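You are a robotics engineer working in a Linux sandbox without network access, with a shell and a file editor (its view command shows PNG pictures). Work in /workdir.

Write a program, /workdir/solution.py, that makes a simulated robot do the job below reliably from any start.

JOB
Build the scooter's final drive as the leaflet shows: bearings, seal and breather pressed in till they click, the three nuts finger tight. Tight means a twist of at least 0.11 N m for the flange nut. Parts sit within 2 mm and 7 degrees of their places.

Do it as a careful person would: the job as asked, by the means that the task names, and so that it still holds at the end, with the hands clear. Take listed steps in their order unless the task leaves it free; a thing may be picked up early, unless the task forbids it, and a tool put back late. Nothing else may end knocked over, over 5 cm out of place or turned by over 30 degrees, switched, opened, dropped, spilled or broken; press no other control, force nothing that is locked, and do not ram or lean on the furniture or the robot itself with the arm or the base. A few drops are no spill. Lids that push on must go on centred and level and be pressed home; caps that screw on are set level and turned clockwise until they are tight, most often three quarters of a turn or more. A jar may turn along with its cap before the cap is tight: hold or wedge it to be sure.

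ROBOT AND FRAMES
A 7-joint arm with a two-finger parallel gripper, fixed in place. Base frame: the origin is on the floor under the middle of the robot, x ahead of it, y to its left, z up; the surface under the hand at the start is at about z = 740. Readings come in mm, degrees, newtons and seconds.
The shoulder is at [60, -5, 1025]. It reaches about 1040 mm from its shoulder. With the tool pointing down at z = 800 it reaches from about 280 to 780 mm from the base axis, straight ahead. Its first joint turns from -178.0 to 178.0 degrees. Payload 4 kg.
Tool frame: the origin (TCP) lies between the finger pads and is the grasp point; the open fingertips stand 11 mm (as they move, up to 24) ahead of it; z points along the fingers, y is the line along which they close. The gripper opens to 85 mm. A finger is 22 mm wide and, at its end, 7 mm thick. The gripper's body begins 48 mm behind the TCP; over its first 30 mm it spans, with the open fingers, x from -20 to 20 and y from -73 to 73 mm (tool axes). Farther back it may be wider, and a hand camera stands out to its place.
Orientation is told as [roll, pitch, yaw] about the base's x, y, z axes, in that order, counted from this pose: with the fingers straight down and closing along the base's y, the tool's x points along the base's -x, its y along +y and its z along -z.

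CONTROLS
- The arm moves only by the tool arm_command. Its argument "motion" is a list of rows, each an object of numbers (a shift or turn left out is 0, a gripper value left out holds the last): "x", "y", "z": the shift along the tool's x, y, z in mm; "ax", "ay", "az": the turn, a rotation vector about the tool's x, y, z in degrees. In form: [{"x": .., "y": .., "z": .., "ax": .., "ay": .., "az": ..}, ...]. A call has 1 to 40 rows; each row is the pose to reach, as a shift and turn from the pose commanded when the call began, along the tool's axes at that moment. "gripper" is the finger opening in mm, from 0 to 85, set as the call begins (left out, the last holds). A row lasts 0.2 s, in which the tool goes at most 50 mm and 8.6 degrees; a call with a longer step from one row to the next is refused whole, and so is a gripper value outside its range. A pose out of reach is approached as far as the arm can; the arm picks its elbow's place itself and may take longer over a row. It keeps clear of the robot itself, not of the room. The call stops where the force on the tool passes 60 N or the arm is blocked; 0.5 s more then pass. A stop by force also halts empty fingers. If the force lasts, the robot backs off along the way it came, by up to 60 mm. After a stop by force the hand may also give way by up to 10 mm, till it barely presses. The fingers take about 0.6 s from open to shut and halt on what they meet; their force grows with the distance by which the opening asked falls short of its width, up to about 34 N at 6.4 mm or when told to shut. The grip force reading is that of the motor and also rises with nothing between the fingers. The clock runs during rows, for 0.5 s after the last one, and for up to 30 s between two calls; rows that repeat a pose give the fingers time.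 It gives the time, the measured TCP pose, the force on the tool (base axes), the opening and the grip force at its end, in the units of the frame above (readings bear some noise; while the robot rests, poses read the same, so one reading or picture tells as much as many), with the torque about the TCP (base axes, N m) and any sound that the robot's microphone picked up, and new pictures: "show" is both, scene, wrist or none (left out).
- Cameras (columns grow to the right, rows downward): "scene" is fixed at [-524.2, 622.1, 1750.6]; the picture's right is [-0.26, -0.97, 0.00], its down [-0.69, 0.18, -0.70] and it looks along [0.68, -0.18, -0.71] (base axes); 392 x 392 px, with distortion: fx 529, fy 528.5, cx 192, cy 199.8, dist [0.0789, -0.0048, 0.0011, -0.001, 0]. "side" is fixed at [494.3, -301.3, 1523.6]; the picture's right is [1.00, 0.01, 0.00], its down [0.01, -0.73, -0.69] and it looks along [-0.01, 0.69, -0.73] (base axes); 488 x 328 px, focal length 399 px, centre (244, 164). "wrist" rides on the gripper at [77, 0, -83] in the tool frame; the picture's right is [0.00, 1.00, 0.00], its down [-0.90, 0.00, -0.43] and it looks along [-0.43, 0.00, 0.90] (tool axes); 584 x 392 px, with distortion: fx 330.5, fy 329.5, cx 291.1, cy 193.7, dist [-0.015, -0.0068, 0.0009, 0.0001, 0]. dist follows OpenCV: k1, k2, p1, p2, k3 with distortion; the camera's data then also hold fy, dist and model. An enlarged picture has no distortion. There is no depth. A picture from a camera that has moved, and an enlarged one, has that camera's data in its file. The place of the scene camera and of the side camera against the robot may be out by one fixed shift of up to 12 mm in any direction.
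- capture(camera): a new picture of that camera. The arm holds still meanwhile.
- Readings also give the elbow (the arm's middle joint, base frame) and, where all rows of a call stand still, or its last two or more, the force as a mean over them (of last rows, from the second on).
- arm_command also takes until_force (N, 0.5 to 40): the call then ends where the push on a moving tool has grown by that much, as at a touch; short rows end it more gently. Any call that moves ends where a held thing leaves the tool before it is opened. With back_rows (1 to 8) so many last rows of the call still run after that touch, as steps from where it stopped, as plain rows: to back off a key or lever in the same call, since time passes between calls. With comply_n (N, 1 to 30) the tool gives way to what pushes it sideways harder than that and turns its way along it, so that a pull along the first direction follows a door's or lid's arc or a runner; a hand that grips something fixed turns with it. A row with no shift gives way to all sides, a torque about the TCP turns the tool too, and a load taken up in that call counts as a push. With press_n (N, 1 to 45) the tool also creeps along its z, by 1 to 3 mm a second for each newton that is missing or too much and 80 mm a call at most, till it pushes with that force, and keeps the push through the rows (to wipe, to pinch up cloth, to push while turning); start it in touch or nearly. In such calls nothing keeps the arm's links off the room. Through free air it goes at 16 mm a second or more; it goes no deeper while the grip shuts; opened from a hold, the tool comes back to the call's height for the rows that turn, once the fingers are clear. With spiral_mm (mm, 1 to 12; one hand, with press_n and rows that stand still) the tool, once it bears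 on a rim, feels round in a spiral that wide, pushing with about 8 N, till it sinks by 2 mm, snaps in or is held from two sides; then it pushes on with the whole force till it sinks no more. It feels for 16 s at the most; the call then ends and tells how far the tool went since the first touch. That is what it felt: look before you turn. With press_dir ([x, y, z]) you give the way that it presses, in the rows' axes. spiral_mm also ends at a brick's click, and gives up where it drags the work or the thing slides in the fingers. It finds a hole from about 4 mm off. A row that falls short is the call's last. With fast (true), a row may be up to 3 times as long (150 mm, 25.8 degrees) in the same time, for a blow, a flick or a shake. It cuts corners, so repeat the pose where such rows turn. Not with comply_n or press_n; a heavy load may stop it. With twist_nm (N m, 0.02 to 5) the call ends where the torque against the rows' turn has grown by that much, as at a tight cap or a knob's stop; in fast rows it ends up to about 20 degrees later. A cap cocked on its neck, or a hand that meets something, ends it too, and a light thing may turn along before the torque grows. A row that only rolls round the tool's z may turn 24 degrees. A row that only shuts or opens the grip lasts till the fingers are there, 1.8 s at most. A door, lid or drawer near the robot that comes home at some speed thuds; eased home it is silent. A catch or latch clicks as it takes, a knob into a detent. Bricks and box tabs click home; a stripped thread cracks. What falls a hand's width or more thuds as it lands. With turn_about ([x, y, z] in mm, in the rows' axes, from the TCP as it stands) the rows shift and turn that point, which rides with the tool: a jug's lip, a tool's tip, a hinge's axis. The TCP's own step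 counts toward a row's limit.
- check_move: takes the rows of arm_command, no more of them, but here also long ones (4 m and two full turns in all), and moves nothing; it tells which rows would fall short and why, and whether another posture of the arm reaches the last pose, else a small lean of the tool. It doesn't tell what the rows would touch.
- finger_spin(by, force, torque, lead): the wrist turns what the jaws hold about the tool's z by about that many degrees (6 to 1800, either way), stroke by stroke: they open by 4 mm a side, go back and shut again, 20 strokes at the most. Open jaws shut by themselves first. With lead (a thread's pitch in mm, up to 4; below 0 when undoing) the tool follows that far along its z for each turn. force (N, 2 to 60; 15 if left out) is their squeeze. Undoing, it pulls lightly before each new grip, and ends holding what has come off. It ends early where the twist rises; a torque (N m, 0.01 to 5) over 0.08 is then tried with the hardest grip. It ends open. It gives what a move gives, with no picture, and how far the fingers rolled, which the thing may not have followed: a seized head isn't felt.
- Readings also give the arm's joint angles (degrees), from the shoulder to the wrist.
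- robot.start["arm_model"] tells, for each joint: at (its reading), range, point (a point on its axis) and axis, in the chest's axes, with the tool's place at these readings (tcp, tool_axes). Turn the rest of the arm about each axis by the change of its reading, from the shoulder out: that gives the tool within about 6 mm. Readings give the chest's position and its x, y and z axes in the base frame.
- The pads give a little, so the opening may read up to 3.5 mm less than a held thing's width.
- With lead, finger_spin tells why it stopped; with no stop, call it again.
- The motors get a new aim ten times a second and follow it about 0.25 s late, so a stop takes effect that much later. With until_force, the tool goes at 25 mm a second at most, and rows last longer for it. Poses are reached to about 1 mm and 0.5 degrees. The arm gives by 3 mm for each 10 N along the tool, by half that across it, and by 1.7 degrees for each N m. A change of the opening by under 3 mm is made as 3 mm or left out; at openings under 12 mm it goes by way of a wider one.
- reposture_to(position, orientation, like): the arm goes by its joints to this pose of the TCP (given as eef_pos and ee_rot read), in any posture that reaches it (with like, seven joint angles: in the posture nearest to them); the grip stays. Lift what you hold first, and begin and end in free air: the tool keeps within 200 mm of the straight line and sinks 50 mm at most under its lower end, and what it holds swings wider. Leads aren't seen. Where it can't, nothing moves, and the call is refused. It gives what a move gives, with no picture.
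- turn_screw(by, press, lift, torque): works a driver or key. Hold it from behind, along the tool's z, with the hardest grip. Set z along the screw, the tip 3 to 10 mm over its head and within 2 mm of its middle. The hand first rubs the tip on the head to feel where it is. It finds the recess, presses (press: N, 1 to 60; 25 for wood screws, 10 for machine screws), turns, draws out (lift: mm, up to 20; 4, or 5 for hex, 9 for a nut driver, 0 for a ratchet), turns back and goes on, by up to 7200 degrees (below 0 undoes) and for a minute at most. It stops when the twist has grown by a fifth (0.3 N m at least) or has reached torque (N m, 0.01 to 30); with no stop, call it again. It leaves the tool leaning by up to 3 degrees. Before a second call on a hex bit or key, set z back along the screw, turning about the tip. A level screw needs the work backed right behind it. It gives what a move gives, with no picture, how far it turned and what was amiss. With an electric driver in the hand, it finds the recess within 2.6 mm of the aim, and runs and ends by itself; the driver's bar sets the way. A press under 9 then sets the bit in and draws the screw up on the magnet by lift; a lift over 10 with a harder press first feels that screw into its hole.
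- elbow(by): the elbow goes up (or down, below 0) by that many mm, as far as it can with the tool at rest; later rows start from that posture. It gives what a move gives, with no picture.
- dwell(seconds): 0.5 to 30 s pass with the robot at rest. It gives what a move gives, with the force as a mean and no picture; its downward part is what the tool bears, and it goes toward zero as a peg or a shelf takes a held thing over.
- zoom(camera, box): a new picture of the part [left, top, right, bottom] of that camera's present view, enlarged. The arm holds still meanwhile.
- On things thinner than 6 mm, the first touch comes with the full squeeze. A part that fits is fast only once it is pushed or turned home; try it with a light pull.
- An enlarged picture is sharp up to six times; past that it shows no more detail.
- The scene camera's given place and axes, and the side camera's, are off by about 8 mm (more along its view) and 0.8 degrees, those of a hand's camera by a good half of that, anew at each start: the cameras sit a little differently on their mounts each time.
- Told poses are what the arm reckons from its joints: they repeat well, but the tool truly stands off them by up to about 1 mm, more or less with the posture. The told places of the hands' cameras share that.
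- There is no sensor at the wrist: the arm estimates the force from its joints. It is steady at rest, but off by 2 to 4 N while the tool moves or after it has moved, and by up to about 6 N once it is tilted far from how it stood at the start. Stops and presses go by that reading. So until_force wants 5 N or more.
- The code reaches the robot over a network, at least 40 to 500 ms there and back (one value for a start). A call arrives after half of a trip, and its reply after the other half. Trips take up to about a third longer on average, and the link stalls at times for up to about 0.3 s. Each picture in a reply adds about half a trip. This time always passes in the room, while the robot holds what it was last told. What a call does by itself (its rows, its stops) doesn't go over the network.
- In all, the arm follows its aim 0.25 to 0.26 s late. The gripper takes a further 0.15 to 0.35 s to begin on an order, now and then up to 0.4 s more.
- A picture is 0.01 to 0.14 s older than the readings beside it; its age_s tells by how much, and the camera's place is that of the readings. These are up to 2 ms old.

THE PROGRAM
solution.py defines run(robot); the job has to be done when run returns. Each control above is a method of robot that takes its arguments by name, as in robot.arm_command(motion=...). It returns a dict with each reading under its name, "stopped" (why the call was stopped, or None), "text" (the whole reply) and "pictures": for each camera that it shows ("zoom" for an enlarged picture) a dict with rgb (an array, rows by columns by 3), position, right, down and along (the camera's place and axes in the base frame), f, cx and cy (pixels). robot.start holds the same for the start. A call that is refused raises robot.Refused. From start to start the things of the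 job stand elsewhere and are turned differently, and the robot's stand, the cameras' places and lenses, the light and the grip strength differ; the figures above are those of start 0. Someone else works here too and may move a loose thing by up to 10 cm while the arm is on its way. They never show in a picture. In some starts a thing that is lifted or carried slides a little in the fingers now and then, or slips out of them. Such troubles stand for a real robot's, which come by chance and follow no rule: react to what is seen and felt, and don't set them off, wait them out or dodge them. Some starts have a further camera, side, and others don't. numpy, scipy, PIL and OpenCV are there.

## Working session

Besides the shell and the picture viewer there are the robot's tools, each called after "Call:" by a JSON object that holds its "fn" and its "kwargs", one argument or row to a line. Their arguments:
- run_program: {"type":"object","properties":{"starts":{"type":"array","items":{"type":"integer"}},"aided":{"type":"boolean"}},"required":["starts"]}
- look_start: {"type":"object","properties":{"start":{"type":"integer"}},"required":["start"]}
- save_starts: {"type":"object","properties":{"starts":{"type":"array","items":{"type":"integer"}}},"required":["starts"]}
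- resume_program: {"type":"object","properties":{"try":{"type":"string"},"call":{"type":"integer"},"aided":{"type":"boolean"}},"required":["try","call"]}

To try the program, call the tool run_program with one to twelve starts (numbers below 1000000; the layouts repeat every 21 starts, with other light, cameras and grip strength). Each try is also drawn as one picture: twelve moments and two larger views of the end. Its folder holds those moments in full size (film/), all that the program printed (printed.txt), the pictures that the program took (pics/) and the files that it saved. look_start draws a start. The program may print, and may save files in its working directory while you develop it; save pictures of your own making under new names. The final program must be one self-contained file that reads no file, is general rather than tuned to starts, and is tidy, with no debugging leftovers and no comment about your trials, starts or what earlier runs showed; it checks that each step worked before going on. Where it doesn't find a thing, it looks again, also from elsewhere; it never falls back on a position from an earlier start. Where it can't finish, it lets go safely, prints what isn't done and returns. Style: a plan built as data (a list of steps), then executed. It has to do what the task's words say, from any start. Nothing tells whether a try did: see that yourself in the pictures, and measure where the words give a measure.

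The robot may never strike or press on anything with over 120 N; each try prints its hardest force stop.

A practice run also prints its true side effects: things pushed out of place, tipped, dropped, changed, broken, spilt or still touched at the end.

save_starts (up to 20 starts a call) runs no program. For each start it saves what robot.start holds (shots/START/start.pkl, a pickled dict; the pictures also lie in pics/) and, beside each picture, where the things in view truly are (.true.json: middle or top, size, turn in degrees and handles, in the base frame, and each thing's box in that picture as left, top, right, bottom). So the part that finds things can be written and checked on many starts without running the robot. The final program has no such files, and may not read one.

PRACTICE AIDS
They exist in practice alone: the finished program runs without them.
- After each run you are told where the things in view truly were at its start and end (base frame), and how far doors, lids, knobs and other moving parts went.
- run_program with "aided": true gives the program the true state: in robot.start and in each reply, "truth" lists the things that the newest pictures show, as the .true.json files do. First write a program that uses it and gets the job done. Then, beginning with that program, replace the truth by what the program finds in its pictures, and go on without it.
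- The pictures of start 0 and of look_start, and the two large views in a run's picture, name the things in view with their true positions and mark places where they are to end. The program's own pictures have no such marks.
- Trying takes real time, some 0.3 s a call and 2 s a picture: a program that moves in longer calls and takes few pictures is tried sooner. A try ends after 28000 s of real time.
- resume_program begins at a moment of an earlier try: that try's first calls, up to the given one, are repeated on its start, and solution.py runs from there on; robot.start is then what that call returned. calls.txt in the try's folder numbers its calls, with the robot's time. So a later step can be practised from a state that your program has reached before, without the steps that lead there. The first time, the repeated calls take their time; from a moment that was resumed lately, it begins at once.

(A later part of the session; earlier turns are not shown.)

```bash
cd /workdir; sed -n 1,460p dev/job.py
```

```text
# ---------------------------------------------------------------- the job

TABLE_Z = 740.8
TABLE, MAT, RACK = 0.0, 4.2, 11.1
CLEAR, NEAR = 110.0, 520.0
PITCH = 1.25
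TRIES = 12
LEAN_TO_TAKE, LEAN_TO_SET = 46.0, 60.0
PLATE = np.stack(np.meshgrid(range(-100, 101, 5), range(-65, 66, 5), 11.2), -1).reshape(-1, 3)


@dataclass(frozen=True)
class Grip:
    """How a kind of part is held: the width and spot gripped, and the fingertips' height over its foot."""
    width: float
    tips: float
    spots: tuple = tuple((0, 0, yaw) for yaw in range(0, 360, 15))
    aside: float = 0.0
    floors: tuple = (MAT, TABLE)
    squeeze: float = 85.0


GRIPS = {
    "cover": Grip(22, 45),
    "gasket": Grip(16, -5, spots=((10, -43.55, -4.6), (10, -43.55, 175.4)), floors=(RACK, MAT, TABLE), squeeze=0.9),
    "large gear": Grip(23, 11.5),
    "small gear": Grip(23, 11),
    "bearing": Grip(35, 2.2),
    "input shaft": Grip(14.7, 36.8),
    "nut": Grip(14, 3.5, spots=tuple((0, 0, yaw) for yaw in range(0, 360, 60))),
    "breather": Grip(15, 4),
    "collar": Grip(22, 1.2),
    "output shaft": Grip(14.7, 48),
    "countershaft": Grip(14.7, 29),
    "washer": Grip(28, -5.3, floors=(RACK, MAT, TABLE), squeeze=4),
    "seal": Grip(28, 1.2, squeeze=3.5),
    "dowel": Grip(8, 12, aside=3),
}


@dataclass(frozen=True)
class Step:
    """One part to fit. Its foot ends at place (case frame). The heights are counted from there: it starts
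    to engage at entry, is let go at release, and stays at rest until the finish brings it home.
    It is lowered with up to push newtons. A gear's teeth go between those of its mate."""
    name: str
    kind: str
    place: tuple
    entry: float
    release: float = 0.0
    rest: float = 0.0
    finish: str = "settle"
    push: float = 10.0
    mate: str = None


PLAN = [
    Step("wide-end bearing", "bearing", (42, 0, 17), 7, release=5, rest=2, finish="press"),
    Step("middle bearing", "bearing", (-2, 0, 17), 7, release=5, rest=2, finish="press"),
    Step("narrow-end bearing", "bearing", (-42, 0, 17), 10, release=10, rest=2, finish="press"),
    Step("countershaft", "countershaft", (-2, 0, 17.3), 10.7),
    Step("output shaft", "output shaft", (42, 0, 17.5), 10.5),
    Step("large gear", "large gear", (42, 0, 30.7), 67.5, mate="countershaft"),
    Step("collar", "collar", (42, 0, 51), 47),
    Step("input shaft", "input shaft", (-42, 0, 17.7), 11.5),
    Step("small gear", "small gear", (-2, 0, 42.2), 26, mate="input shaft"),
    Step("washer", "washer", (-2, 0, 57.7), 10, release=2),
    Step("first dowel", "dowel", (*DOWEL_HOLES[0], 17.5), 10.5),
    Step("second dowel", "dowel", (*DOWEL_HOLES[1], 17.5), 10.5),
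    Step("gasket", "gasket", (0, 0, 28), 58, release=30.5, finish="leave"),
    Step("cover", "cover", (0, 0, 29.5), 68.5),
    Step("first nut", "nut", (*STUDS[0], 72), 14, rest=7, finish="screw"),
    Step("second nut", "nut", (*STUDS[1], 72), 14, rest=7, finish="screw"),
    Step("third nut", "nut", (*STUDS[2], 72), 14, rest=7, finish="screw"),
    Step("seal", "seal", (42, 0, 71.5), 26.5, release=4, rest=2, finish="press"),
    Step("breather", "breather", (*NIPPLE, 72), 8, rest=4, finish="press", push=18),
]


class Part:
    def __init__(self, kind, pose):
        self.kind, self.shape, self.pose = kind, SHAPES[kind], pose

    @property
    def point(self):
        return self.pose[:3, 3]

    @property
    def middle(self):
        return apply(self.pose, self.shape.height / 2 * UP)

    @property
    def size(self):
        return max(self.shape.radius, self.shape.height / 2)

    @property
    def solids(self):
        return self.shape.solids_at(self.pose)

    def seen_in(self, view):
        return (view.match(self.shape, self.pose)[0] > 0.62 * self.shape.usual
                and view.has_colour(self.shape, self.pose))


def solids_of(parts):
    return np.vstack([np.zeros((0, 6))] + [part.solids for part in parts])


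def grasp_pose(grip, spot, lean):
    """The hand's pose in the part's frame: the pads' lowest corners are grip.tips above its foot."""
    along = grip.aside - min(7.5, lean / 3)
    height = grip.tips + (11 + along) * np.sin(np.radians(lean))
    return hand_pose((*spot[:2], height), spot[2], lean) @ pose_of((-along, 0, -tip_reach(grip.width)))


def cross_grasps(shape, pose):
    """Poses of the hand that take a tumbled part across a diameter, each with the width taken and a penalty."""
    for (*_, radius, foot, top), yaw, pitch in itertools.product(shape.solids, range(0, 360, 15), range(0, 360, 5)):
        level = (foot + top) / 2 + max(0, (top - foot) / 2 - 1.5) * np.cos(np.radians(pitch))
        hand, pad = pose @ hand_pose(level * UP, yaw, pitch), np.array([[radius + 1, 0, level]])
        if lean_of(hand) <= LEAN_TO_TAKE and reachable(hand) and not within(pad, shape.solids)[0]:
            for aside, depth in itertools.product((0, -7, 7), (9, 5, 2.5)):
                yield (hand @ pose_of((aside, 0, depth - tip_reach(2 * radius))), 2 * radius,
                       abs(aside) / 14 + (9 - depth) / 8)


def unrest(shape, tilt):
    """A penalty for setting a part down so tilted: it flops upright, lies on its side or goes on its head."""
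    return np.interp(tilt, [0, 0.9 * shape.tipping_angle, shape.tipping_angle, 90, 96], [0, 2, 4, 3.5, 6])


def spots_round(point):
    """Spots on the bench to search for a part that fell at the point, the nearest first."""
    steps = list(itertools.product(range(-3, 4), repeat=2)) @ (180 * heading(bearing_of(point) + np.array([0, 60])))
    return [point + step for step in sorted(steps, key=norm) if norm(step) < 500 and 330 < range_of(point + step) < 950]


def bearing_of_mats(picture):
    """The bearing of the blue mats in a fixed camera's picture, or None."""
    hsv = cv2.cvtColor(np.ascontiguousarray(picture["rgb"], np.uint8), cv2.COLOR_RGB2HSV)
    rows, columns = np.nonzero(cv2.inRange(hsv, (98, 85, 60), (120, 255, 255)))
    rays = (np.outer(columns - picture["cx"], picture["right"]) + np.outer(rows - picture["cy"], picture["down"])
            + picture["f"] * np.array(picture["along"]))
    eye = np.array(picture["position"])
    spots = (eye + rays * (TABLE_Z - eye[2]) / rays[:, 2:] - SHOULDER)[:, :2]
    spots = spots[abs(norm(spots, axis=1) - 575) < 225]
    if len(spots) < 500:
        return None
    return float(np.percentile(np.degrees(np.arctan2(spots[:, 1], spots[:, 0])), [5, 95]).mean())


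class Job:
    """Loose parts are known in the base frame, built ones in the case's, the held one in the hand's."""

    def __init__(self, robot):
        self.robot, self.arm = robot, Arm(robot)
        self.case = self.leaflet = None
        self.loose, self.built, self.colours, self.bumps = [], {}, {}, []
        self.held = self.placed = self.taken_from = self.lost_near = None
        self.under, self.offset = 24.0, np.zeros(3)

    # ---- what is known of the scene

    @property
    def floor(self):
        return TABLE_Z if self.case is None else self.case[2, 3]

    def assembly(self):
        return [Part("case", self.case)] + [Part(p.kind, self.case @ p.pose) for p in self.built.values()]

    def missing(self, kind):
        """How many parts of the kind the plan needs beyond the known ones."""
        needed = sum(step.kind == kind and step.name not in self.built for step in PLAN)
        return needed - sum(part.kind == kind for part in self.loose)

    def obstacles(self, near, reach=130):
        parts = self.assembly() + self.loose + ([] if self.leaflet is None else [Part("leaflet", self.leaflet)])
        points = np.vstack([apply(part.pose, part.shape.skin) for part in parts]
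                           + [apply(self.case, PLATE)] + self.bumps)
        return points[norm(points[:, :2] - near[:2], axis=1) < reach]

    def note_bump(self):
        """Keep in mind that something is in the way where the fingertips are."""
        self.bumps += [apply(self.arm.measured, (x, side * (self.arm.opening / 2 + 4), tip_reach(self.arm.opening)))
                       for x in (-8, 0, 8) for side in (-1, 1)]

    def note_colour(self, part, view):
        """Keep the colours in which the part shows, to know it by if it should fall."""
        if part.kind in TUMBLED:
            colours = view.read(view.smooth, apply(part.pose, TUMBLED[part.kind].body))
            if len(colours) > 50:
                self.colours[part.kind] = colours

    def look(self, points, margin):
        view = self.arm.look_at(points, margin)
        view.solids = solids_of(self.assembly()[1:])
        return view

    def on_case(self, part):
        return bool((abs(apply(inv(self.case), part.point)[:2]) < (100, 65)).all())

    # ---- getting about

    def aloft(self, pose, under=24.0):
        """The pose at the height where a thing that hangs so far under the TCP clears all parts."""
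        return shifted(pose, (self.floor + CLEAR + under - pose[2, 3]) * UP)

    def travel(self, goal, under=24.0, **options):
        """Up, across at the nearer of the two ranges, and down. The fingers move only once they are up."""
        here, there = polar(self.arm.pose), polar(goal)
        height = self.floor + CLEAR + under
        way = []
        if abs(here[0] - there[0]) > 0.5 or norm(np.delete(here - there, 2)) > 8:
            if here[2] < height - 2:
                here[2] = height
                way.append(from_polar(*here))
                if options:
                    self.arm.move(way.pop())
            if max(stretch(from_polar(*between)) for between in np.linspace(here, there, 9)) > ARM_SPAN + 10:
                way += [from_polar(end[0], NEAR, max(end[2], height), *end[3:]) for end in (here, there)]
            elif abs(here[1] - there[1]) > 40 and abs(here[0] - there[0]) > 5:
                near, far = (there, here) if there[1] < here[1] else (here, there)
                way.append(from_polar(far[0], near[1], max(near[2], height), *near[3:]))
            if there[2] < height - 2:
                there[2] = height
                way.append(from_polar(*there))
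        self.arm.move(*way, goal, **options)

    def lean_over(self, goal, **options):
        """Travel to a pose in which the hand leans, turning the wrist first while it is upright."""
        bearing, _, _, twist, *_ = polar(goal)
        self.travel(self.aloft(from_polar(bearing, NEAR, 0, twist), self.under), self.under, **options)
        self.travel(goal, self.under)

    def unwind(self):
        """Draw the hand in and up as far as it goes, and bring the joints back to their usual posture."""
        bearing, _, _, twist, *_ = polar(self.arm.pose)
        with suppress(Shortfall):
            self.travel(from_polar(bearing, NEAR, self.floor + 260, twist), self.under)
        with suppress(Trouble):
            self.arm.go_home(bearing)

    def station(self, bearing, distance=587.0):
        """A high pose from which the camera looks straight down."""
        return from_polar(bearing, distance, self.floor + 371, 0, 25.5)

    def view_from(self, point, twist, height, margin):
        """A picture of the point from the side on which that twist of the wrist puts the camera."""
        aside = 0.45 * (height + 84 - point[2] + self.floor) - 77
        spot = point + aside * heading(bearing_of(point) + twist)
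        for distance in np.arange(range_of(spot), 0, -10):
            pose = from_polar(bearing_of(spot), distance, self.floor + height, twist)
            if reachable(pose):
                self.travel(pose)
                return self.look(point, margin)

    def hover_over(self, part):
        distance = range_of(part.point)
        for lean in range(0, 50, 5):
            pose = from_polar(bearing_of(part.point) - np.degrees(45 / distance), distance - 45 - lean,
                              self.floor + CLEAR + 24, 0, lean)
            if reachable(pose):
                break
        self.travel(pose)

    # ---- finding things

    def find_case(self):
        arm, shape = self.arm, SHAPES["case"]
        guesses = (bearing_of_mats(picture) for name, picture in self.robot.start["pictures"].items()
                   if name != "wrist")
        first = next((guess for guess in guesses if guess is not None), bearing_of(arm.pose[:3, 3]))
        arm.go_home(first)
        for turn in (0, 25, -25, 50, -50, 75, -75):
            arm.move(self.station(first + turn))
            found = detect([arm.picture((87, 60, 497, 335))], shape, [TABLE_Z], 1, ())
            if found and abs(range_of(found[0][:3, 3]) - 560) < 200:
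                self.case = found[0]
                return
        raise Trouble("the gear case is nowhere to be seen")

    def calibrate(self):
        arm, centre = self.arm, self.case[:3, 3] + 33 * UP
        bearing, distance = bearing_of(centre), range_of(centre)
        stations = [from_polar(bearing, distance - 33, self.floor + 190, 0, 25.5)]
        for twist, turn, nearer in ((-120, 0, -20), (-40, 3.5, 0), (40, -3.5, 0), (120, 0, 20)):
            stations.append(from_polar(bearing + turn, distance - nearer, self.floor + 160, twist))
        views = []
        for station in stations:
            arm.move(station)
            views.append(arm.look_at(centre, 85))
        arm.correction, self.case = calibrate(views, self.case)
        return min(view.match(SHAPES["case"], self.case)[0] for view in views) > 0.55

    def find_leaflet(self):
        bearing, shape = bearing_of(self.case[:3, 3]), SHAPES["leaflet"]
        self.travel(self.station(bearing))
        view = self.arm.picture((0, 0, *FRAME))
        pose = scan(view, shape, pose_of(self.case[:3, 3] + 150 * heading(bearing), bearing), 110, 28)
        pose = fit([view], shape, pose, (9, 9, 0, 0, 0, 5), reaches=(6, 3, 2))
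        self.leaflet = pose if view.match(shape, pose)[0] > 0.6 else None

    def take_stock(self, views):
        """Look in the pictures for each part that the plan still needs and that isn't known."""
        for kind, grip in GRIPS.items():
            missing = self.missing(kind)
            if missing > 0:
                taken = solids_of(self.assembly() + self.loose)
                for view in views:
                    view.solids = taken[taken[:, 5] > self.floor + 20]
                floors = [self.floor + level for level in grip.floors]
                for pose in detect(views, SHAPES[kind], floors, missing, taken):
                    self.loose.append(Part(kind, pose))
                    self.note_colour(self.loose[-1], max(views, key=lambda view: view.match(SHAPES[kind], pose)[0]))

    def survey(self, distance=587.0):
        views = []
        for turn in (22, 44, 0, -22, -44):
            self.travel(self.station(bearing_of(self.case[:3, 3]) + turn, distance), gripper=85.0)
            views += [self.arm.picture((116, top, 468, top + 236)) for top in (0, 156)]
        self.take_stock(views)

    def get_ready(self):
        """Find the case, calibrate the hand camera on it, and take stock of the bench."""
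        for _ in range(3):
            self.case, self.arm.correction = None, np.eye(4)
            self.find_case()
            if self.calibrate():
                self.find_leaflet()
                self.survey()
                return
        raise Trouble("the views of the gear case don't agree")

    def views_over(self, point):
        views = []
        for side in (-1, 1):
            distance = min(range_of(point) - 25, 740)
            self.travel(from_polar(bearing_of(point) + side * np.degrees(35 / distance), distance,
                                   self.floor + 230, 0, 25.5), gripper=85.0)
            views.append(self.arm.look_at(point, 140))
        return views

    def find_fallen(self, kind, point):
        """The pose of a part that lies any way up near the point, borne out by close pictures; or None."""
        shape, known = TUMBLED[kind], self.assembly() + self.loose
        scene = self.floor, solids_of(known)
        views = self.views_over(point) + [self.view_from(point, twist, 190, 100) for twist in (0, 120, -120)]
        table = likeness_table(self.colours[kind], views)
        for view in views:
            view.attune(table, known)
        for hint in find_tumbled(views, shape, boxes_round(point, shape, *scene), *scene)[:3]:
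            if evidence(views, shape, hint) > 0.2:
                middle = apply(hint, shape.middle)
                close = [self.view_from(middle, twist, CLEAR + 34, shape.size + 15) for twist in (-120, 0, 120)]
                for view in close:
                    view.attune(table, known)
                close += views[:2]
                poses = find_tumbled(close, shape, [(middle, np.full(3, shape.size / 2))], *scene)
                pose = max(poses + [sharpen(close, shape, hint)], key=lambda pose: evidence(close, shape, pose))
                if evidence(close, shape, pose) > 0.5 * shape.usual:
                    return levelled(shape, pose)
        return None

    def check_case(self, view):
        """Bring the case's pose up to date; tell whether the picture shows it there."""
        target = self.built.get("cover", Part("case", np.eye(4)))
        pose = self.case @ target.pose
        pose = fit([view], target.shape, scan(view, target.shape, pose, 2), (2, 2, 0, 0, 0, 1))
        if view.match(target.shape, pose)[0] < 0.28:
            return False
        self.case = pose @ inv(target.pose)
        return True

    def find_case_again(self):
        target, bearing = self.built.get("cover", Part("case", np.eye(4))), bearing_of(self.case[:3, 3])
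        for turn in (0, 8, -8):
            self.travel(self.station(bearing + turn), self.under)
            view = self.arm.look_at(self.case[:3, 3], 200)
            for pose in detect([view], target.shape, [self.floor + target.point[2]], 1, ()):
                self.case = pose @ inv(target.pose)
                return

    def locate(self, part, view, reach, floors=()):
        """Bring a loose part's pose up to date from a close picture; a part that has gone is sought."""
        view.solids = solids_of(other for other in self.assembly() + self.loose if other is not part)
        shape, turn = part.shape, 3 if part.shape.period == 360 or reach < 5 else 180
        starts = [shifted(part.pose, (self.floor + level - part.point[2]) * UP) for level in floors]
        part.pose = best_of([view], shape, [fit([view], shape, scan(view, shape, start, reach, turn),
                                                (3, 3, 0, 0, 0, 10)) for start in starts or [part.pose]])
        if not part.seen_in(view):
            self.loose.remove(part)
            self.take_stock(self.views_over(part.point))
            if self.missing(part.kind):
                self.lost_near = part.point
            raise Trouble(f"the {part.kind} is no longer where it was")

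    def settle_floor(self, part, views):
        """Tell from two pictures what the part stands on."""
        sight = views[-1].eye - apply(part.pose, part.shape.height * UP)
        choices = [fit(views, part.shape, shifted(part.pose, sight / sight[2] * (self.floor + level - part.point[2])),
                       (2, 2, 0, 0, 0, 3)) for level in GRIPS[part.kind].floors]
        part.pose = fit(views[-1:], part.shape, best_of(views, part.shape, choices, 0.15), (1, 1, 0, 0, 0, 3))

    # ---- planning

    def goal_yaws(self, step, part_yaw):
        """The turns of the part, in the case's frame, that suit this step."""
        period = SHAPES[step.kind].period
        if period == 360:
            return [0.0]
        if step.mate is None:
            return np.arange(0, 360, 15.0) + part_yaw
        mate = self.built[step.mate]
        toward = 0 if mate.point[0] > step.place[0] else 180
        phase = 0.5 - (yaw_of(mate.pose) - toward - 180) / mate.shape.period
        return toward + (phase + np.arange(round(360 / period))) * period

    def best_turn(self, held, frame, yaws, release, under):
        """Of the turns for setting a held part down in the frame, the best for the hand, after its merit."""
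        width, points = GRIPS[held.kind].width, self.obstacles(frame[:3, 3])
        options = []
        for yaw in yaws:
            hand = frame @ pose_of(yaw=yaw) @ inv(held.pose)
            room = min(clearance(shifted(hand, (release + rise) * UP), width + spare, points)
                       for rise, spare in ((4, 0), (4, 6), (20, 6)))
            options.append((min(room, 5) - strain(self.aloft(hand, under)), yaw))
        return max(options)

    def plan_placing(self, step, held, under):
        yaws = self.goal_yaws(step, yaw_of(held.pose))
        return self.best_turn(held, self.case @ pose_of(step.place), yaws, step.release, under)

    def plan_grasp(self, step, part):
        """The hand's pose in the part's frame, and how far the part then hangs under the TCP."""
        grip, points = GRIPS[part.kind], self.obstacles(part.point)
        options = []
        for spot in grip.spots:
            for lean in range(0, 46, 3):
                grasp = grasp_pose(grip, spot, lean)
                hand, under = part.pose @ grasp, max(24, grasp[2, 3])
                if reachable(hand) and reachable(self.aloft(hand, under)):
                    room = min(clearance(shifted(hand, rise * UP), grip.width + 9, points) for rise in (3, 30, 80))
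                    options.append((min(room, 4) - lean / 12 - strain(hand), grasp, under))
                    if room > 3.5:
                        break
        if not options:
            raise Trouble(f"the {part.kind} is out of reach")
        options.sort(key=lambda option: -option[0])
        if part.shape.period == 360:
            options = options[:30]
            options.sort(key=lambda option: -option[0]
                         - self.plan_placing(step, Part(part.kind, inv(option[1])), option[2])[0])
        return options[0][1:]

    def strain_at(self, hand):
        """The greater strain of a pose of the hand and of the pose aloft from which it is reached."""
        return max(strain(hand), strain(self.aloft(hand, self.under)))
```

```bash
cd /workdir; sed -n 460,900p dev/job.py
```

```text
    def approach(self, shape, hand):
        """The last poses on the way to a tumbled part: straight down, then along the fingers."""
        before = hand @ pose_of((0, 0, -shape.size - 6))
        return [shifted(before, 60 * UP), shifted(before, 25 * UP), before, (before + hand) / 2, hand]

    def plan_cross_grasp(self, shape, pose):
        """The hand's pose and the width for taking a tumbled part so that it can be turned toward upright."""
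        skin = apply(pose, shape.skin)
        points, ground = np.vstack([self.obstacles(pose[:3, 3], 220), skin]), min(skin[:, 2].min(), self.floor + MAT)
        options = []
        for hand, width, penalty in cross_grasps(shape, pose):
            left = tilt_of(FINGERS_DOWN @ inv(hand) @ pose) - LEAN_TO_TAKE
            options.append((-penalty - unrest(shape, left) - lean_of(hand) / 80 - self.strain_at(hand), hand, width))
        best = (-np.inf, None, None)
        for merit, hand, width in sorted(options, key=lambda option: -option[0]):
            if merit > best[0]:
                room = min(lowest(hand, width + 9) - ground,
                           *(clearance(step, width + 9, points) for step in self.approach(shape, hand)))
                merit -= np.interp(room, [-20, 0, 1, 3.5], [30, 10, 2.5, 0])
                best = max(best, (merit, hand, width), key=lambda option: option[0])
        if best[1] is None:
            raise Trouble("the fallen part is out of reach")
        return best[1:]

    def plan_setting_down(self, shape, in_hand, width):
        """The hand's pose that has a tumbled part on its old spot, as nearly upright as may be."""
        spot, hanging = self.taken_from[:3, 3], FINGERS_DOWN @ in_hand
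        points, hinge, options = self.obstacles(spot, 220), unit(np.cross(hanging[:3, 2], UP)), []
        for lean, yaw in itertools.product(np.linspace(0, min(LEAN_TO_SET, tilt_of(hanging)), 7), range(0, 360, 15)):
            hand = pose_of(yaw=yaw) @ nudged(FINGERS_DOWN, [0, 0, 0, *(lean * hinge)])
            pose = hand @ in_hand
            foot = apply(pose, shape.skin)[:, 2].min()
            drop = max(0, foot + 2 - lowest(hand, width + 9))
            hand = shifted(hand, spot - (*pose[:2, 3], foot - drop))
            room = min(clearance(shifted(hand, rise * UP), width + 9, points) for rise in (0, 25, 60))
            lengthwise = abs(pose[:3, 2] @ heading(bearing_of(spot)))
            options.append((np.interp(room, [0, 1, 4], [-10, -3, 0]) - unrest(shape, tilt_of(pose)) - drop / 12
                            - lengthwise - lean / 80 - self.strain_at(hand), hand))
        return max(options, key=lambda option: option[0])[1]

    # ---- handling parts

    def choose(self, step):
        """The part to take next: one that lies on the case, else the farthest."""
        for distance in (None, 587, 470, 690):
            if distance:
                self.survey(distance)
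            parts = [part for part in self.loose if part.kind == step.kind]
            if parts:
                return max(parts, key=lambda part: (self.on_case(part), range_of(part.point)))
        raise Lost(f"no {step.kind} is to be seen")

    def grip(self, kind, width):
        """Close the fingers on a part. They stop a little differently each time, so a slack grip is made anew."""
        for spare in (0, 0.15, 0.3):
            self.arm.fingers(max(0, width - GRIPS[kind].squeeze - spare))
            if self.arm.grips(width) and self.arm.reply["gripper_force"] > 1.6:
                self.arm.holding = width
                return
            slack = abs(self.arm.opening - width) < 1
            self.arm.fingers(width + 9)
            if not slack:
                break
        raise Trouble(f"the fingers missed the {kind}")

    def pick(self, step):
        arm, grip, part = self.arm, GRIPS[step.kind], self.choose(step)
        on_bench = not self.on_case(part)
        self.hover_over(part)
        first = arm.look_at(part.middle, part.size + 20)
        self.locate(part, first, 12, grip.floors if on_bench else ())
        self.note_colour(part, first)
        grasp, self.under = self.plan_grasp(step, part)
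        rise = min(part.shape.height - grip.tips + 14, 40)
        self.travel(shifted(part.pose @ grasp, rise * UP), gripper=grip.width + 9.0)
        second = arm.look_at(part.middle, part.size + 8)
        self.locate(part, second, 4)
        if on_bench:
            self.settle_floor(part, [first, second])
        goal = part.pose @ grasp
        arm.move(shifted(goal, (rise - 6) * UP), goal, until_force=7)
        early = arm.measured[2, 3] - goal[2, 3]
        if early > max(2, 1 - grip.tips):
            self.note_bump()
            if grip.tips + early > part.shape.height - 2.5 or early > 6:
                raise Trouble(f"the fingers met something on their way down to the {part.kind}")
            arm.lift(0.7)
        third = arm.look_at(part.middle, part.size + 6)
        self.locate(part, third, 2)
        in_hand = inv(third.hand) @ part.pose
        in_hand[1, 3] -= (in_hand @ grasp)[1, 3]
        self.grip(part.kind, grip.width)
        self.loose.remove(part)
        self.held = Part(part.kind, in_hand)
        if on_bench:
            self.taken_from = part.pose
        arm.lift(14, stride=5)

    def let_go(self):
        """Open the fingers and raise them clear of the part; tell where it was left."""
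        grip, part = GRIPS[self.held.kind], Part(self.held.kind, self.arm.pose @ self.held.pose)
        self.held = None
        self.arm.fingers(grip.width + 6)
        self.arm.lift(min(part.shape.height - grip.tips + 14, 40), stride=10)
        return part

    def put_back(self):
        """Set the held part down where it was taken from."""
        yaw = 0.0
        if abs(polar(self.taken_from @ inv(self.held.pose))[3]) > MOST_TWIST:
            yaw = self.best_turn(self.held, self.taken_from, range(0, 360, 15), 0, self.under)[1]
        hand = self.taken_from @ pose_of(yaw=yaw) @ inv(self.held.pose)
        self.travel(shifted(hand, 22 * UP), self.under)
        self.arm.move(shifted(hand, 16 * UP), hand, until_force=6)
        self.loose.append(self.let_go())

    def check_hold(self, view, doubt):
        """See how the held part sits: it may have slid a little along the fingers, or far, and turned."""
        shape, pose, axes = self.held.shape, view.hand @ self.held.pose, view.hand[:3, :3]
        options = []
        for farthest, turns, handicap in ((6, [0], 0), (22, range(-12, 13, 2), 0.15)):
            slides = np.array([(0, y, z) for y in np.linspace(-1.2, 1.2, 7) for z in np.arange(-6, farthest, 0.4)])
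            scores = np.array([view.match(shape, pose @ pose_of(yaw=turn), slides @ axes.T, 0.25, 300)
                               for turn in turns]) * (1 - 0.01 * abs(slides[:, 2]))
            turn, slide = np.unravel_index(scores.argmax(), scores.shape)
            found = fit([view], shape, shifted(pose @ pose_of(yaw=turns[turn]), axes @ slides[slide]),
                        (3 if doubt else 0.2, 1, 3, 0.1, 0.3, 3), axes)
            options.append((view.match(shape, found)[0] - handicap, found))
        self.held.pose = inv(view.hand) @ max(options, key=lambda option: option[0])[1]

    def sight_stud(self, step, view):
        """The cover has some play on the studs, so a nut is aimed at the stud itself."""
        shape, expected = SHAPES["stud"], self.case @ pose_of(step.place)
        if view.share(shape, expected) > 0.8:
            pose = fit([view], shape, scan(view, shape, expected, 1.5), (1, 1, 0, 0, 0, 0))
            if view.match(shape, pose)[0] > 0.45:
                self.offset = (inv(expected) @ pose)[:3, 3]

    def aim(self, step, doubt=False):
        """Look at the held part and its place together."""
        part = Part(step.kind, self.arm.pose @ self.held.pose)
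        view = self.look([part.middle, apply(self.case, step.place)], max(45, part.size))
        solids, view.solids = view.solids, view.solids[:0]
        self.check_hold(view, doubt)
        view.solids = np.vstack([solids, part.shape.solids_at(view.hand @ self.held.pose)])
        if not self.check_case(view):
            self.find_case_again()
            raise Trouble("the gear case is no longer where it was")
        if step.kind == "nut":
            self.sight_stud(step, view)

    def place_of(self, step, yaw=0.0, height=0.0):
        """The pose of a part that stands so high over its place."""
        return self.case @ pose_of(step.place + self.offset + height * UP, yaw)

    def hand_at(self, step, yaw, height):
        return self.place_of(step, yaw, height) @ inv(self.held.pose)

    def height_of(self, step, pose):
        return (inv(self.place_of(step)) @ pose)[2, 3]

    def lower(self, step, yaw, start):
        """Go down to the release height or to a touch; tell how high over its place the part then is."""
        self.arm.move(self.hand_at(step, yaw, start), self.hand_at(step, yaw, step.release or -3),
                      until_force=step.push)
        return self.height_of(step, self.arm.measured @ self.held.pose)

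    def thread(self, step):
        """Lower the gasket onto the studs in stages, as long as no eye catches; tell the height reached."""
        arm, shape = self.arm, self.held.shape
        arm.move(self.hand_at(step, 0, step.entry + 2))
        self.aim(step)
        for height in (step.entry - 4, step.entry - 14):
            arm.move(self.hand_at(step, 0, height), stride=6)
            view = arm.look_at(self.place_of(step, 0, height)[:3, 3], shape.radius)
            pose = fit([view], shape, view.hand @ self.held.pose, (1, 1, 2, 5, 5, 2), reaches=(4, 3, 2, 1, 0.6))
            self.held.pose = inv(view.hand) @ pose
            if np.ptp(STUDS @ pose[2, :2]) > 2.2:
                arm.lift(step.entry + 3 - height, stride=6)
                self.put_back()
                raise Trouble("the gasket catches on a stud")
        return self.lower(step, 0, height - 3)

    def mesh(self, step, yaw, height):
        """Turn a gear that has come to rest on its mate's teeth till it goes between them."""
        for turn in np.array([1, -2, 3]) * self.held.shape.period / 4:
            if height > 2.5:
                yaw += turn
                height = self.lower(step, yaw, height + 1.5)
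        return yaw, height

    def place(self, step):
        """Bring the held part to its place and let it go there."""
        arm, enough = self.arm, max(step.entry - 5, max(step.release, step.rest) + 2.5)
        yaw = self.plan_placing(step, self.held, self.under)[1]
        headroom = 15 if step.kind == "nut" else 0
        self.travel(self.aloft(self.hand_at(step, yaw, 0), self.under + headroom), self.under)
        self.aim(step)
        for attempt in range(4):
            arm.move(self.hand_at(step, yaw, step.entry + 5), stride=20)
            self.aim(step, doubt=attempt > 0)
            height = self.thread(step) if step.kind == "gasket" else self.lower(step, yaw, step.entry + 2)
            if step.mate and height < enough:
                yaw, height = self.mesh(step, yaw, height)
            if height < enough:
                arm.move(self.hand_at(step, yaw, height + 0.3))
                self.placed = self.let_go()
                return
            arm.lift(5, stride=10)
        self.put_back()
        raise Trouble(f"the {step.kind} doesn't go in")

    # ---- checking and finishing

    def measure(self, step, views, highest):
        """The pose, at or straight over its place, in which the pictures show the placed part best."""
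        shape = self.placed.shape
        home = self.place_of(step, yaw_of(inv(self.case) @ self.placed.pose))
        shifts = np.outer(np.arange(-1.6, highest, 0.4), UP)
        turns = np.arange(12) * shape.period / 12 if 0 < shape.period < 360 else [0]
        scores = np.array([sum(view.match(shape, home @ pose_of(yaw=turn), shifts, 0.4) for view in views)
                           for turn in turns])
        turn, shift = np.unravel_index(scores.argmax(), scores.shape)
        return fit(views, shape, shifted(home @ pose_of(yaw=turns[turn]), shifts[shift]), (0.7, 0.7, 5, 1, 1, 5))

    def gauge(self, step):
        """Look at the placed part, if in doubt from two sides; tell how far it stands above its final height."""
        part, shape, views = self.placed, self.placed.shape, []
        top, margin = part.point + shape.height * UP, max(40, shape.radius + 12)
        for highest, least in ((step.rest + 4, 0.72), (step.entry + 5, 0.5)):
            twist = polar(self.arm.pose)[3]
            if views or norm(self.arm.pose[:3, 3] - top) > 170:
                view = self.view_from(top, twist - np.copysign(80, twist), CLEAR + 34, margin)
            else:
                view = self.look(top, margin)
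            solids, view.solids = view.solids, np.vstack([view.solids, part.solids])
            self.check_case(view)
            view.solids = solids_of(self.assembly()) if step.kind == "dowel" else solids
            views = [earlier for earlier in views if earlier.share(shape, part.pose) > 0.25] + [view]
            pose = self.measure(step, views, highest)
            height = self.height_of(step, pose)
            seen = np.mean([view.match(shape, pose, blur=0.4)[0] for view in views]) > least * shape.usual
            if step.kind == "gasket":
                seen = seen and view.has_colour(shape, pose)
            if seen and height < highest - 2.3:
                part.pose = self.place_of(step, yaw_of(inv(self.case) @ pose), height)
                return height
        self.placed, self.lost_near = None, part.point
        raise Trouble(f"the {step.kind} isn't in its place")

    def push_down(self, height, force=None):
        """Touch the placed part with the fingertips, either side of its bore, and push with the force."""
        arm, part = self.arm, self.placed
        opening = 18.0 if part.shape.solids[:, 2].min() > 7 else 0.0
        spot, yaw = part.point + (part.shape.height + 24) * UP, hand_angles(arm.pose)[0]
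        points = self.obstacles(spot)
        top = max((hand_pose(spot, yaw + turn) for turn in sorted(range(-90, 91, 15), key=abs)),
                  key=lambda pose: min(clearance(pose, opening, points), 1.5) - 0.1 * strain(pose))
        self.travel(shifted(top, 10 * UP), gripper=opening)
        arm.move(shifted(top, -(max(height, 0) + 5) * UP), until_force=9)
        if force:
            arm.press(force)
        arm.move(shifted(top, 13 * UP), gripper=GRIPS[part.kind].width + 8.0)

    def take_up_again(self, step):
        self.loose.append(self.placed)
        self.placed = None
        raise Trouble(f"the {step.kind} doesn't go down")

    def leave(self, step, height):
        """Nothing is to be done to a part that lies in its place."""
        if height > 3:
            self.take_up_again(step)

    def settle(self, step, height):
        """Nudge down a part that has hung up."""
        if height > 1.7:
            self.push_down(height)
            self.leave(step, self.gauge(step))

    def press(self, step, height):
        """Push the part down till it clicks."""
        for force in (30, 40, 45):
            if not self.arm.clicked or height > 1.2:
                self.push_down(height, force)
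                height = self.gauge(step)
        if height > (1.2 if self.arm.clicked else 0.5):
            self.take_up_again(step)

    def take_hold_of_nut(self):
        """Put the open fingers round two flats, with the wrist wound back."""
        arm, grip = self.arm, GRIPS["nut"]
        holds = [self.placed.pose @ grasp_pose(grip, spot, 0) for spot in grip.spots]
        hold = max(holds, key=lambda pose: wrap(polar(pose)[3] + 180 - MOST_TWIST))
        arm.move(shifted(hold, 22 * UP), gripper=23.0)
        arm.move(shifted(hold, 14 * UP), hold, until_force=7)
        if arm.measured[2, 3] > hold[2, 3] + 4:
            raise Trouble("the fingers met something on their way down to the nut")

    def run_down(self, angle):
        """Turn the nut by so many degrees, in long strokes with a light grip."""
        arm = self.arm
        while angle > 60:
            if polar(arm.pose)[3] < 0:
                arm.roll(-300, gripper=23.0)
            turn = min(angle, polar(arm.pose)[3] + MOST_TWIST)
            arm.roll(turn, PITCH * turn / 360, gripper=11.0)
            angle -= turn
        arm.fingers(23)

    def tighten(self):
        """Turn the nut till the twist stops a fresh grip at once; tell whether it came to that."""
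        for _ in range(10):
            stopped = self.arm.call("finger_spin", by=200, force=15, torque=0.2, lead=PITCH) or ""
            if "twist" in stopped and abs(self.arm.reply["fingers rolled"]) < 10:
                return True
        return False

    def screw(self, step, height):
        """Run the nut down its stud and tighten it by feel."""
        for _ in range(3):
            if height > 1.9:
                self.take_hold_of_nut()
                self.run_down((min(height, step.rest) - 0.8) / PITCH * 360)
                self.arm.lift(22)
                height = self.gauge(step)
        self.take_hold_of_nut()
        tight = self.tighten()
        self.arm.lift(22)
        self.arm.call("elbow", by=300)
        if self.gauge(step) > 1.2 or not tight:
            raise Trouble("the nut doesn't come tight on the cover")

    # ---- fallen parts

    def bring_back(self, kind, pose):
        """Carry a tumbled part to the spot that it came from, turning it toward upright on the way."""
        arm, shape = self.arm, TUMBLED[kind]
        self.under = 24 + shape.size
        hand, width = self.plan_cross_grasp(shape, pose)
        start, *way = self.approach(shape, hand)
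        self.lean_over(start, gripper=width + 9.0)
        arm.move(*way, until_force=7)
        if norm(arm.measured[:3, 3] - hand[:3, 3]) > 2.5:
            self.note_bump()
            arm.lift(1.5)
        self.grip(kind, width)
        in_hand = inv(arm.pose) @ pose
        try:
            arm.lift(14, stride=5)
            goal = self.plan_setting_down(shape, in_hand, width)
            self.lean_over(shifted(goal, 25 * UP))
            arm.move(shifted(goal, 16 * UP), shifted(goal, -2.5 * UP), until_force=6)
            arm.fingers(width + 9)
            arm.lift(30, stride=10)
        finally:
            arm.holding, self.lost_near = None, apply(arm.pose @ in_hand, shape.middle)

    def seek(self, step):
        """Look for a fallen part, close by and then farther round. Tell False if it had to be moved."""
        point, pose = self.lost_near * (1, 1, 0) + (self.floor + 15) * UP, None
        if step.kind in self.colours:
            poses = (self.find_fallen(step.kind, spot) for spot in spots_round(point))
            pose = next((pose for pose in poses if pose is not None), None)
        self.lost_near = None
        if pose is None:
            self.take_stock(self.views_over(point))
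            return True
        part, offset = Part(step.kind, pose_of(pose[:3, 3])), (inv(self.place_of(step)) @ pose)[:3, 3]
        if tilt_of(pose) < 8 and norm(offset[:2]) < 2 and offset[2] < step.entry:
            self.placed = part
        elif tilt_of(pose) < 5 and part.point[2] < self.floor + MAT + 3 and not self.on_case(part):
            self.loose.append(part)
        else:
            self.lost_near = part.point
            self.bring_back(step.kind, pose)
        return self.lost_near is None

    # ---- the steps

    def get_clear(self):
        """Rise after a mishap, and note where a part has fallen."""
        if self.held and not self.arm.holding:
            self.held, self.lost_near = None, self.arm.pose[:3, 3]
        if not self.held and self.arm.reply["gripper_force"] > 2:
            self.arm.fingers(min(self.arm.opening + 8, 85))
        with suppress(Shortfall):
            self.travel(self.aloft(self.arm.pose, self.under), self.under)

    def do(self, step):
        """Fit one part and see that it sits. After a mishap the step is taken up from where it stands."""
        self.offset, self.arm.clicked, mishap = np.zeros(3), False, None
        for _ in range(TRIES):
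            try:
                if mishap:
                    self.get_clear()
                if self.lost_near is not None or isinstance(mishap, Shortfall):
                    self.unwind()
                if self.lost_near is not None and not self.seek(step):
                    continue
                if not (self.held or self.placed):
                    self.pick(step)
                if self.held:
                    self.place(step)
                getattr(self, step.finish)(step, self.gauge(step))
            except Lost:
                raise
            except Trouble as trouble:
                mishap = trouble
            else:
                yaw = yaw_of(inv(self.case) @ self.placed.pose)
                self.built[step.name], self.placed = Part(step.kind, pose_of(step.place, yaw)), None
                return
        raise mishap

    def withdraw(self):
        """Set down what is still held and raise the hand clear."""
        try:
            if self.arm.holding:
                self.put_back()
            if self.case is not None:
                self.get_clear()
                self.travel(self.station(bearing_of(self.case[:3, 3])))
        except Trouble as trouble:
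            print(f"The hand could not withdraw: {trouble}.")


def run(robot):
    job = Job(robot)
    try:
        job.get_ready()
        for step in PLAN:
            job.do(step)
    except Trouble as trouble:
        left = ", ".join(step.name for step in PLAN if step.name not in job.built)
        print(f"Stopped because {trouble}. Not done: {left}.")
    job.withdraw()
```

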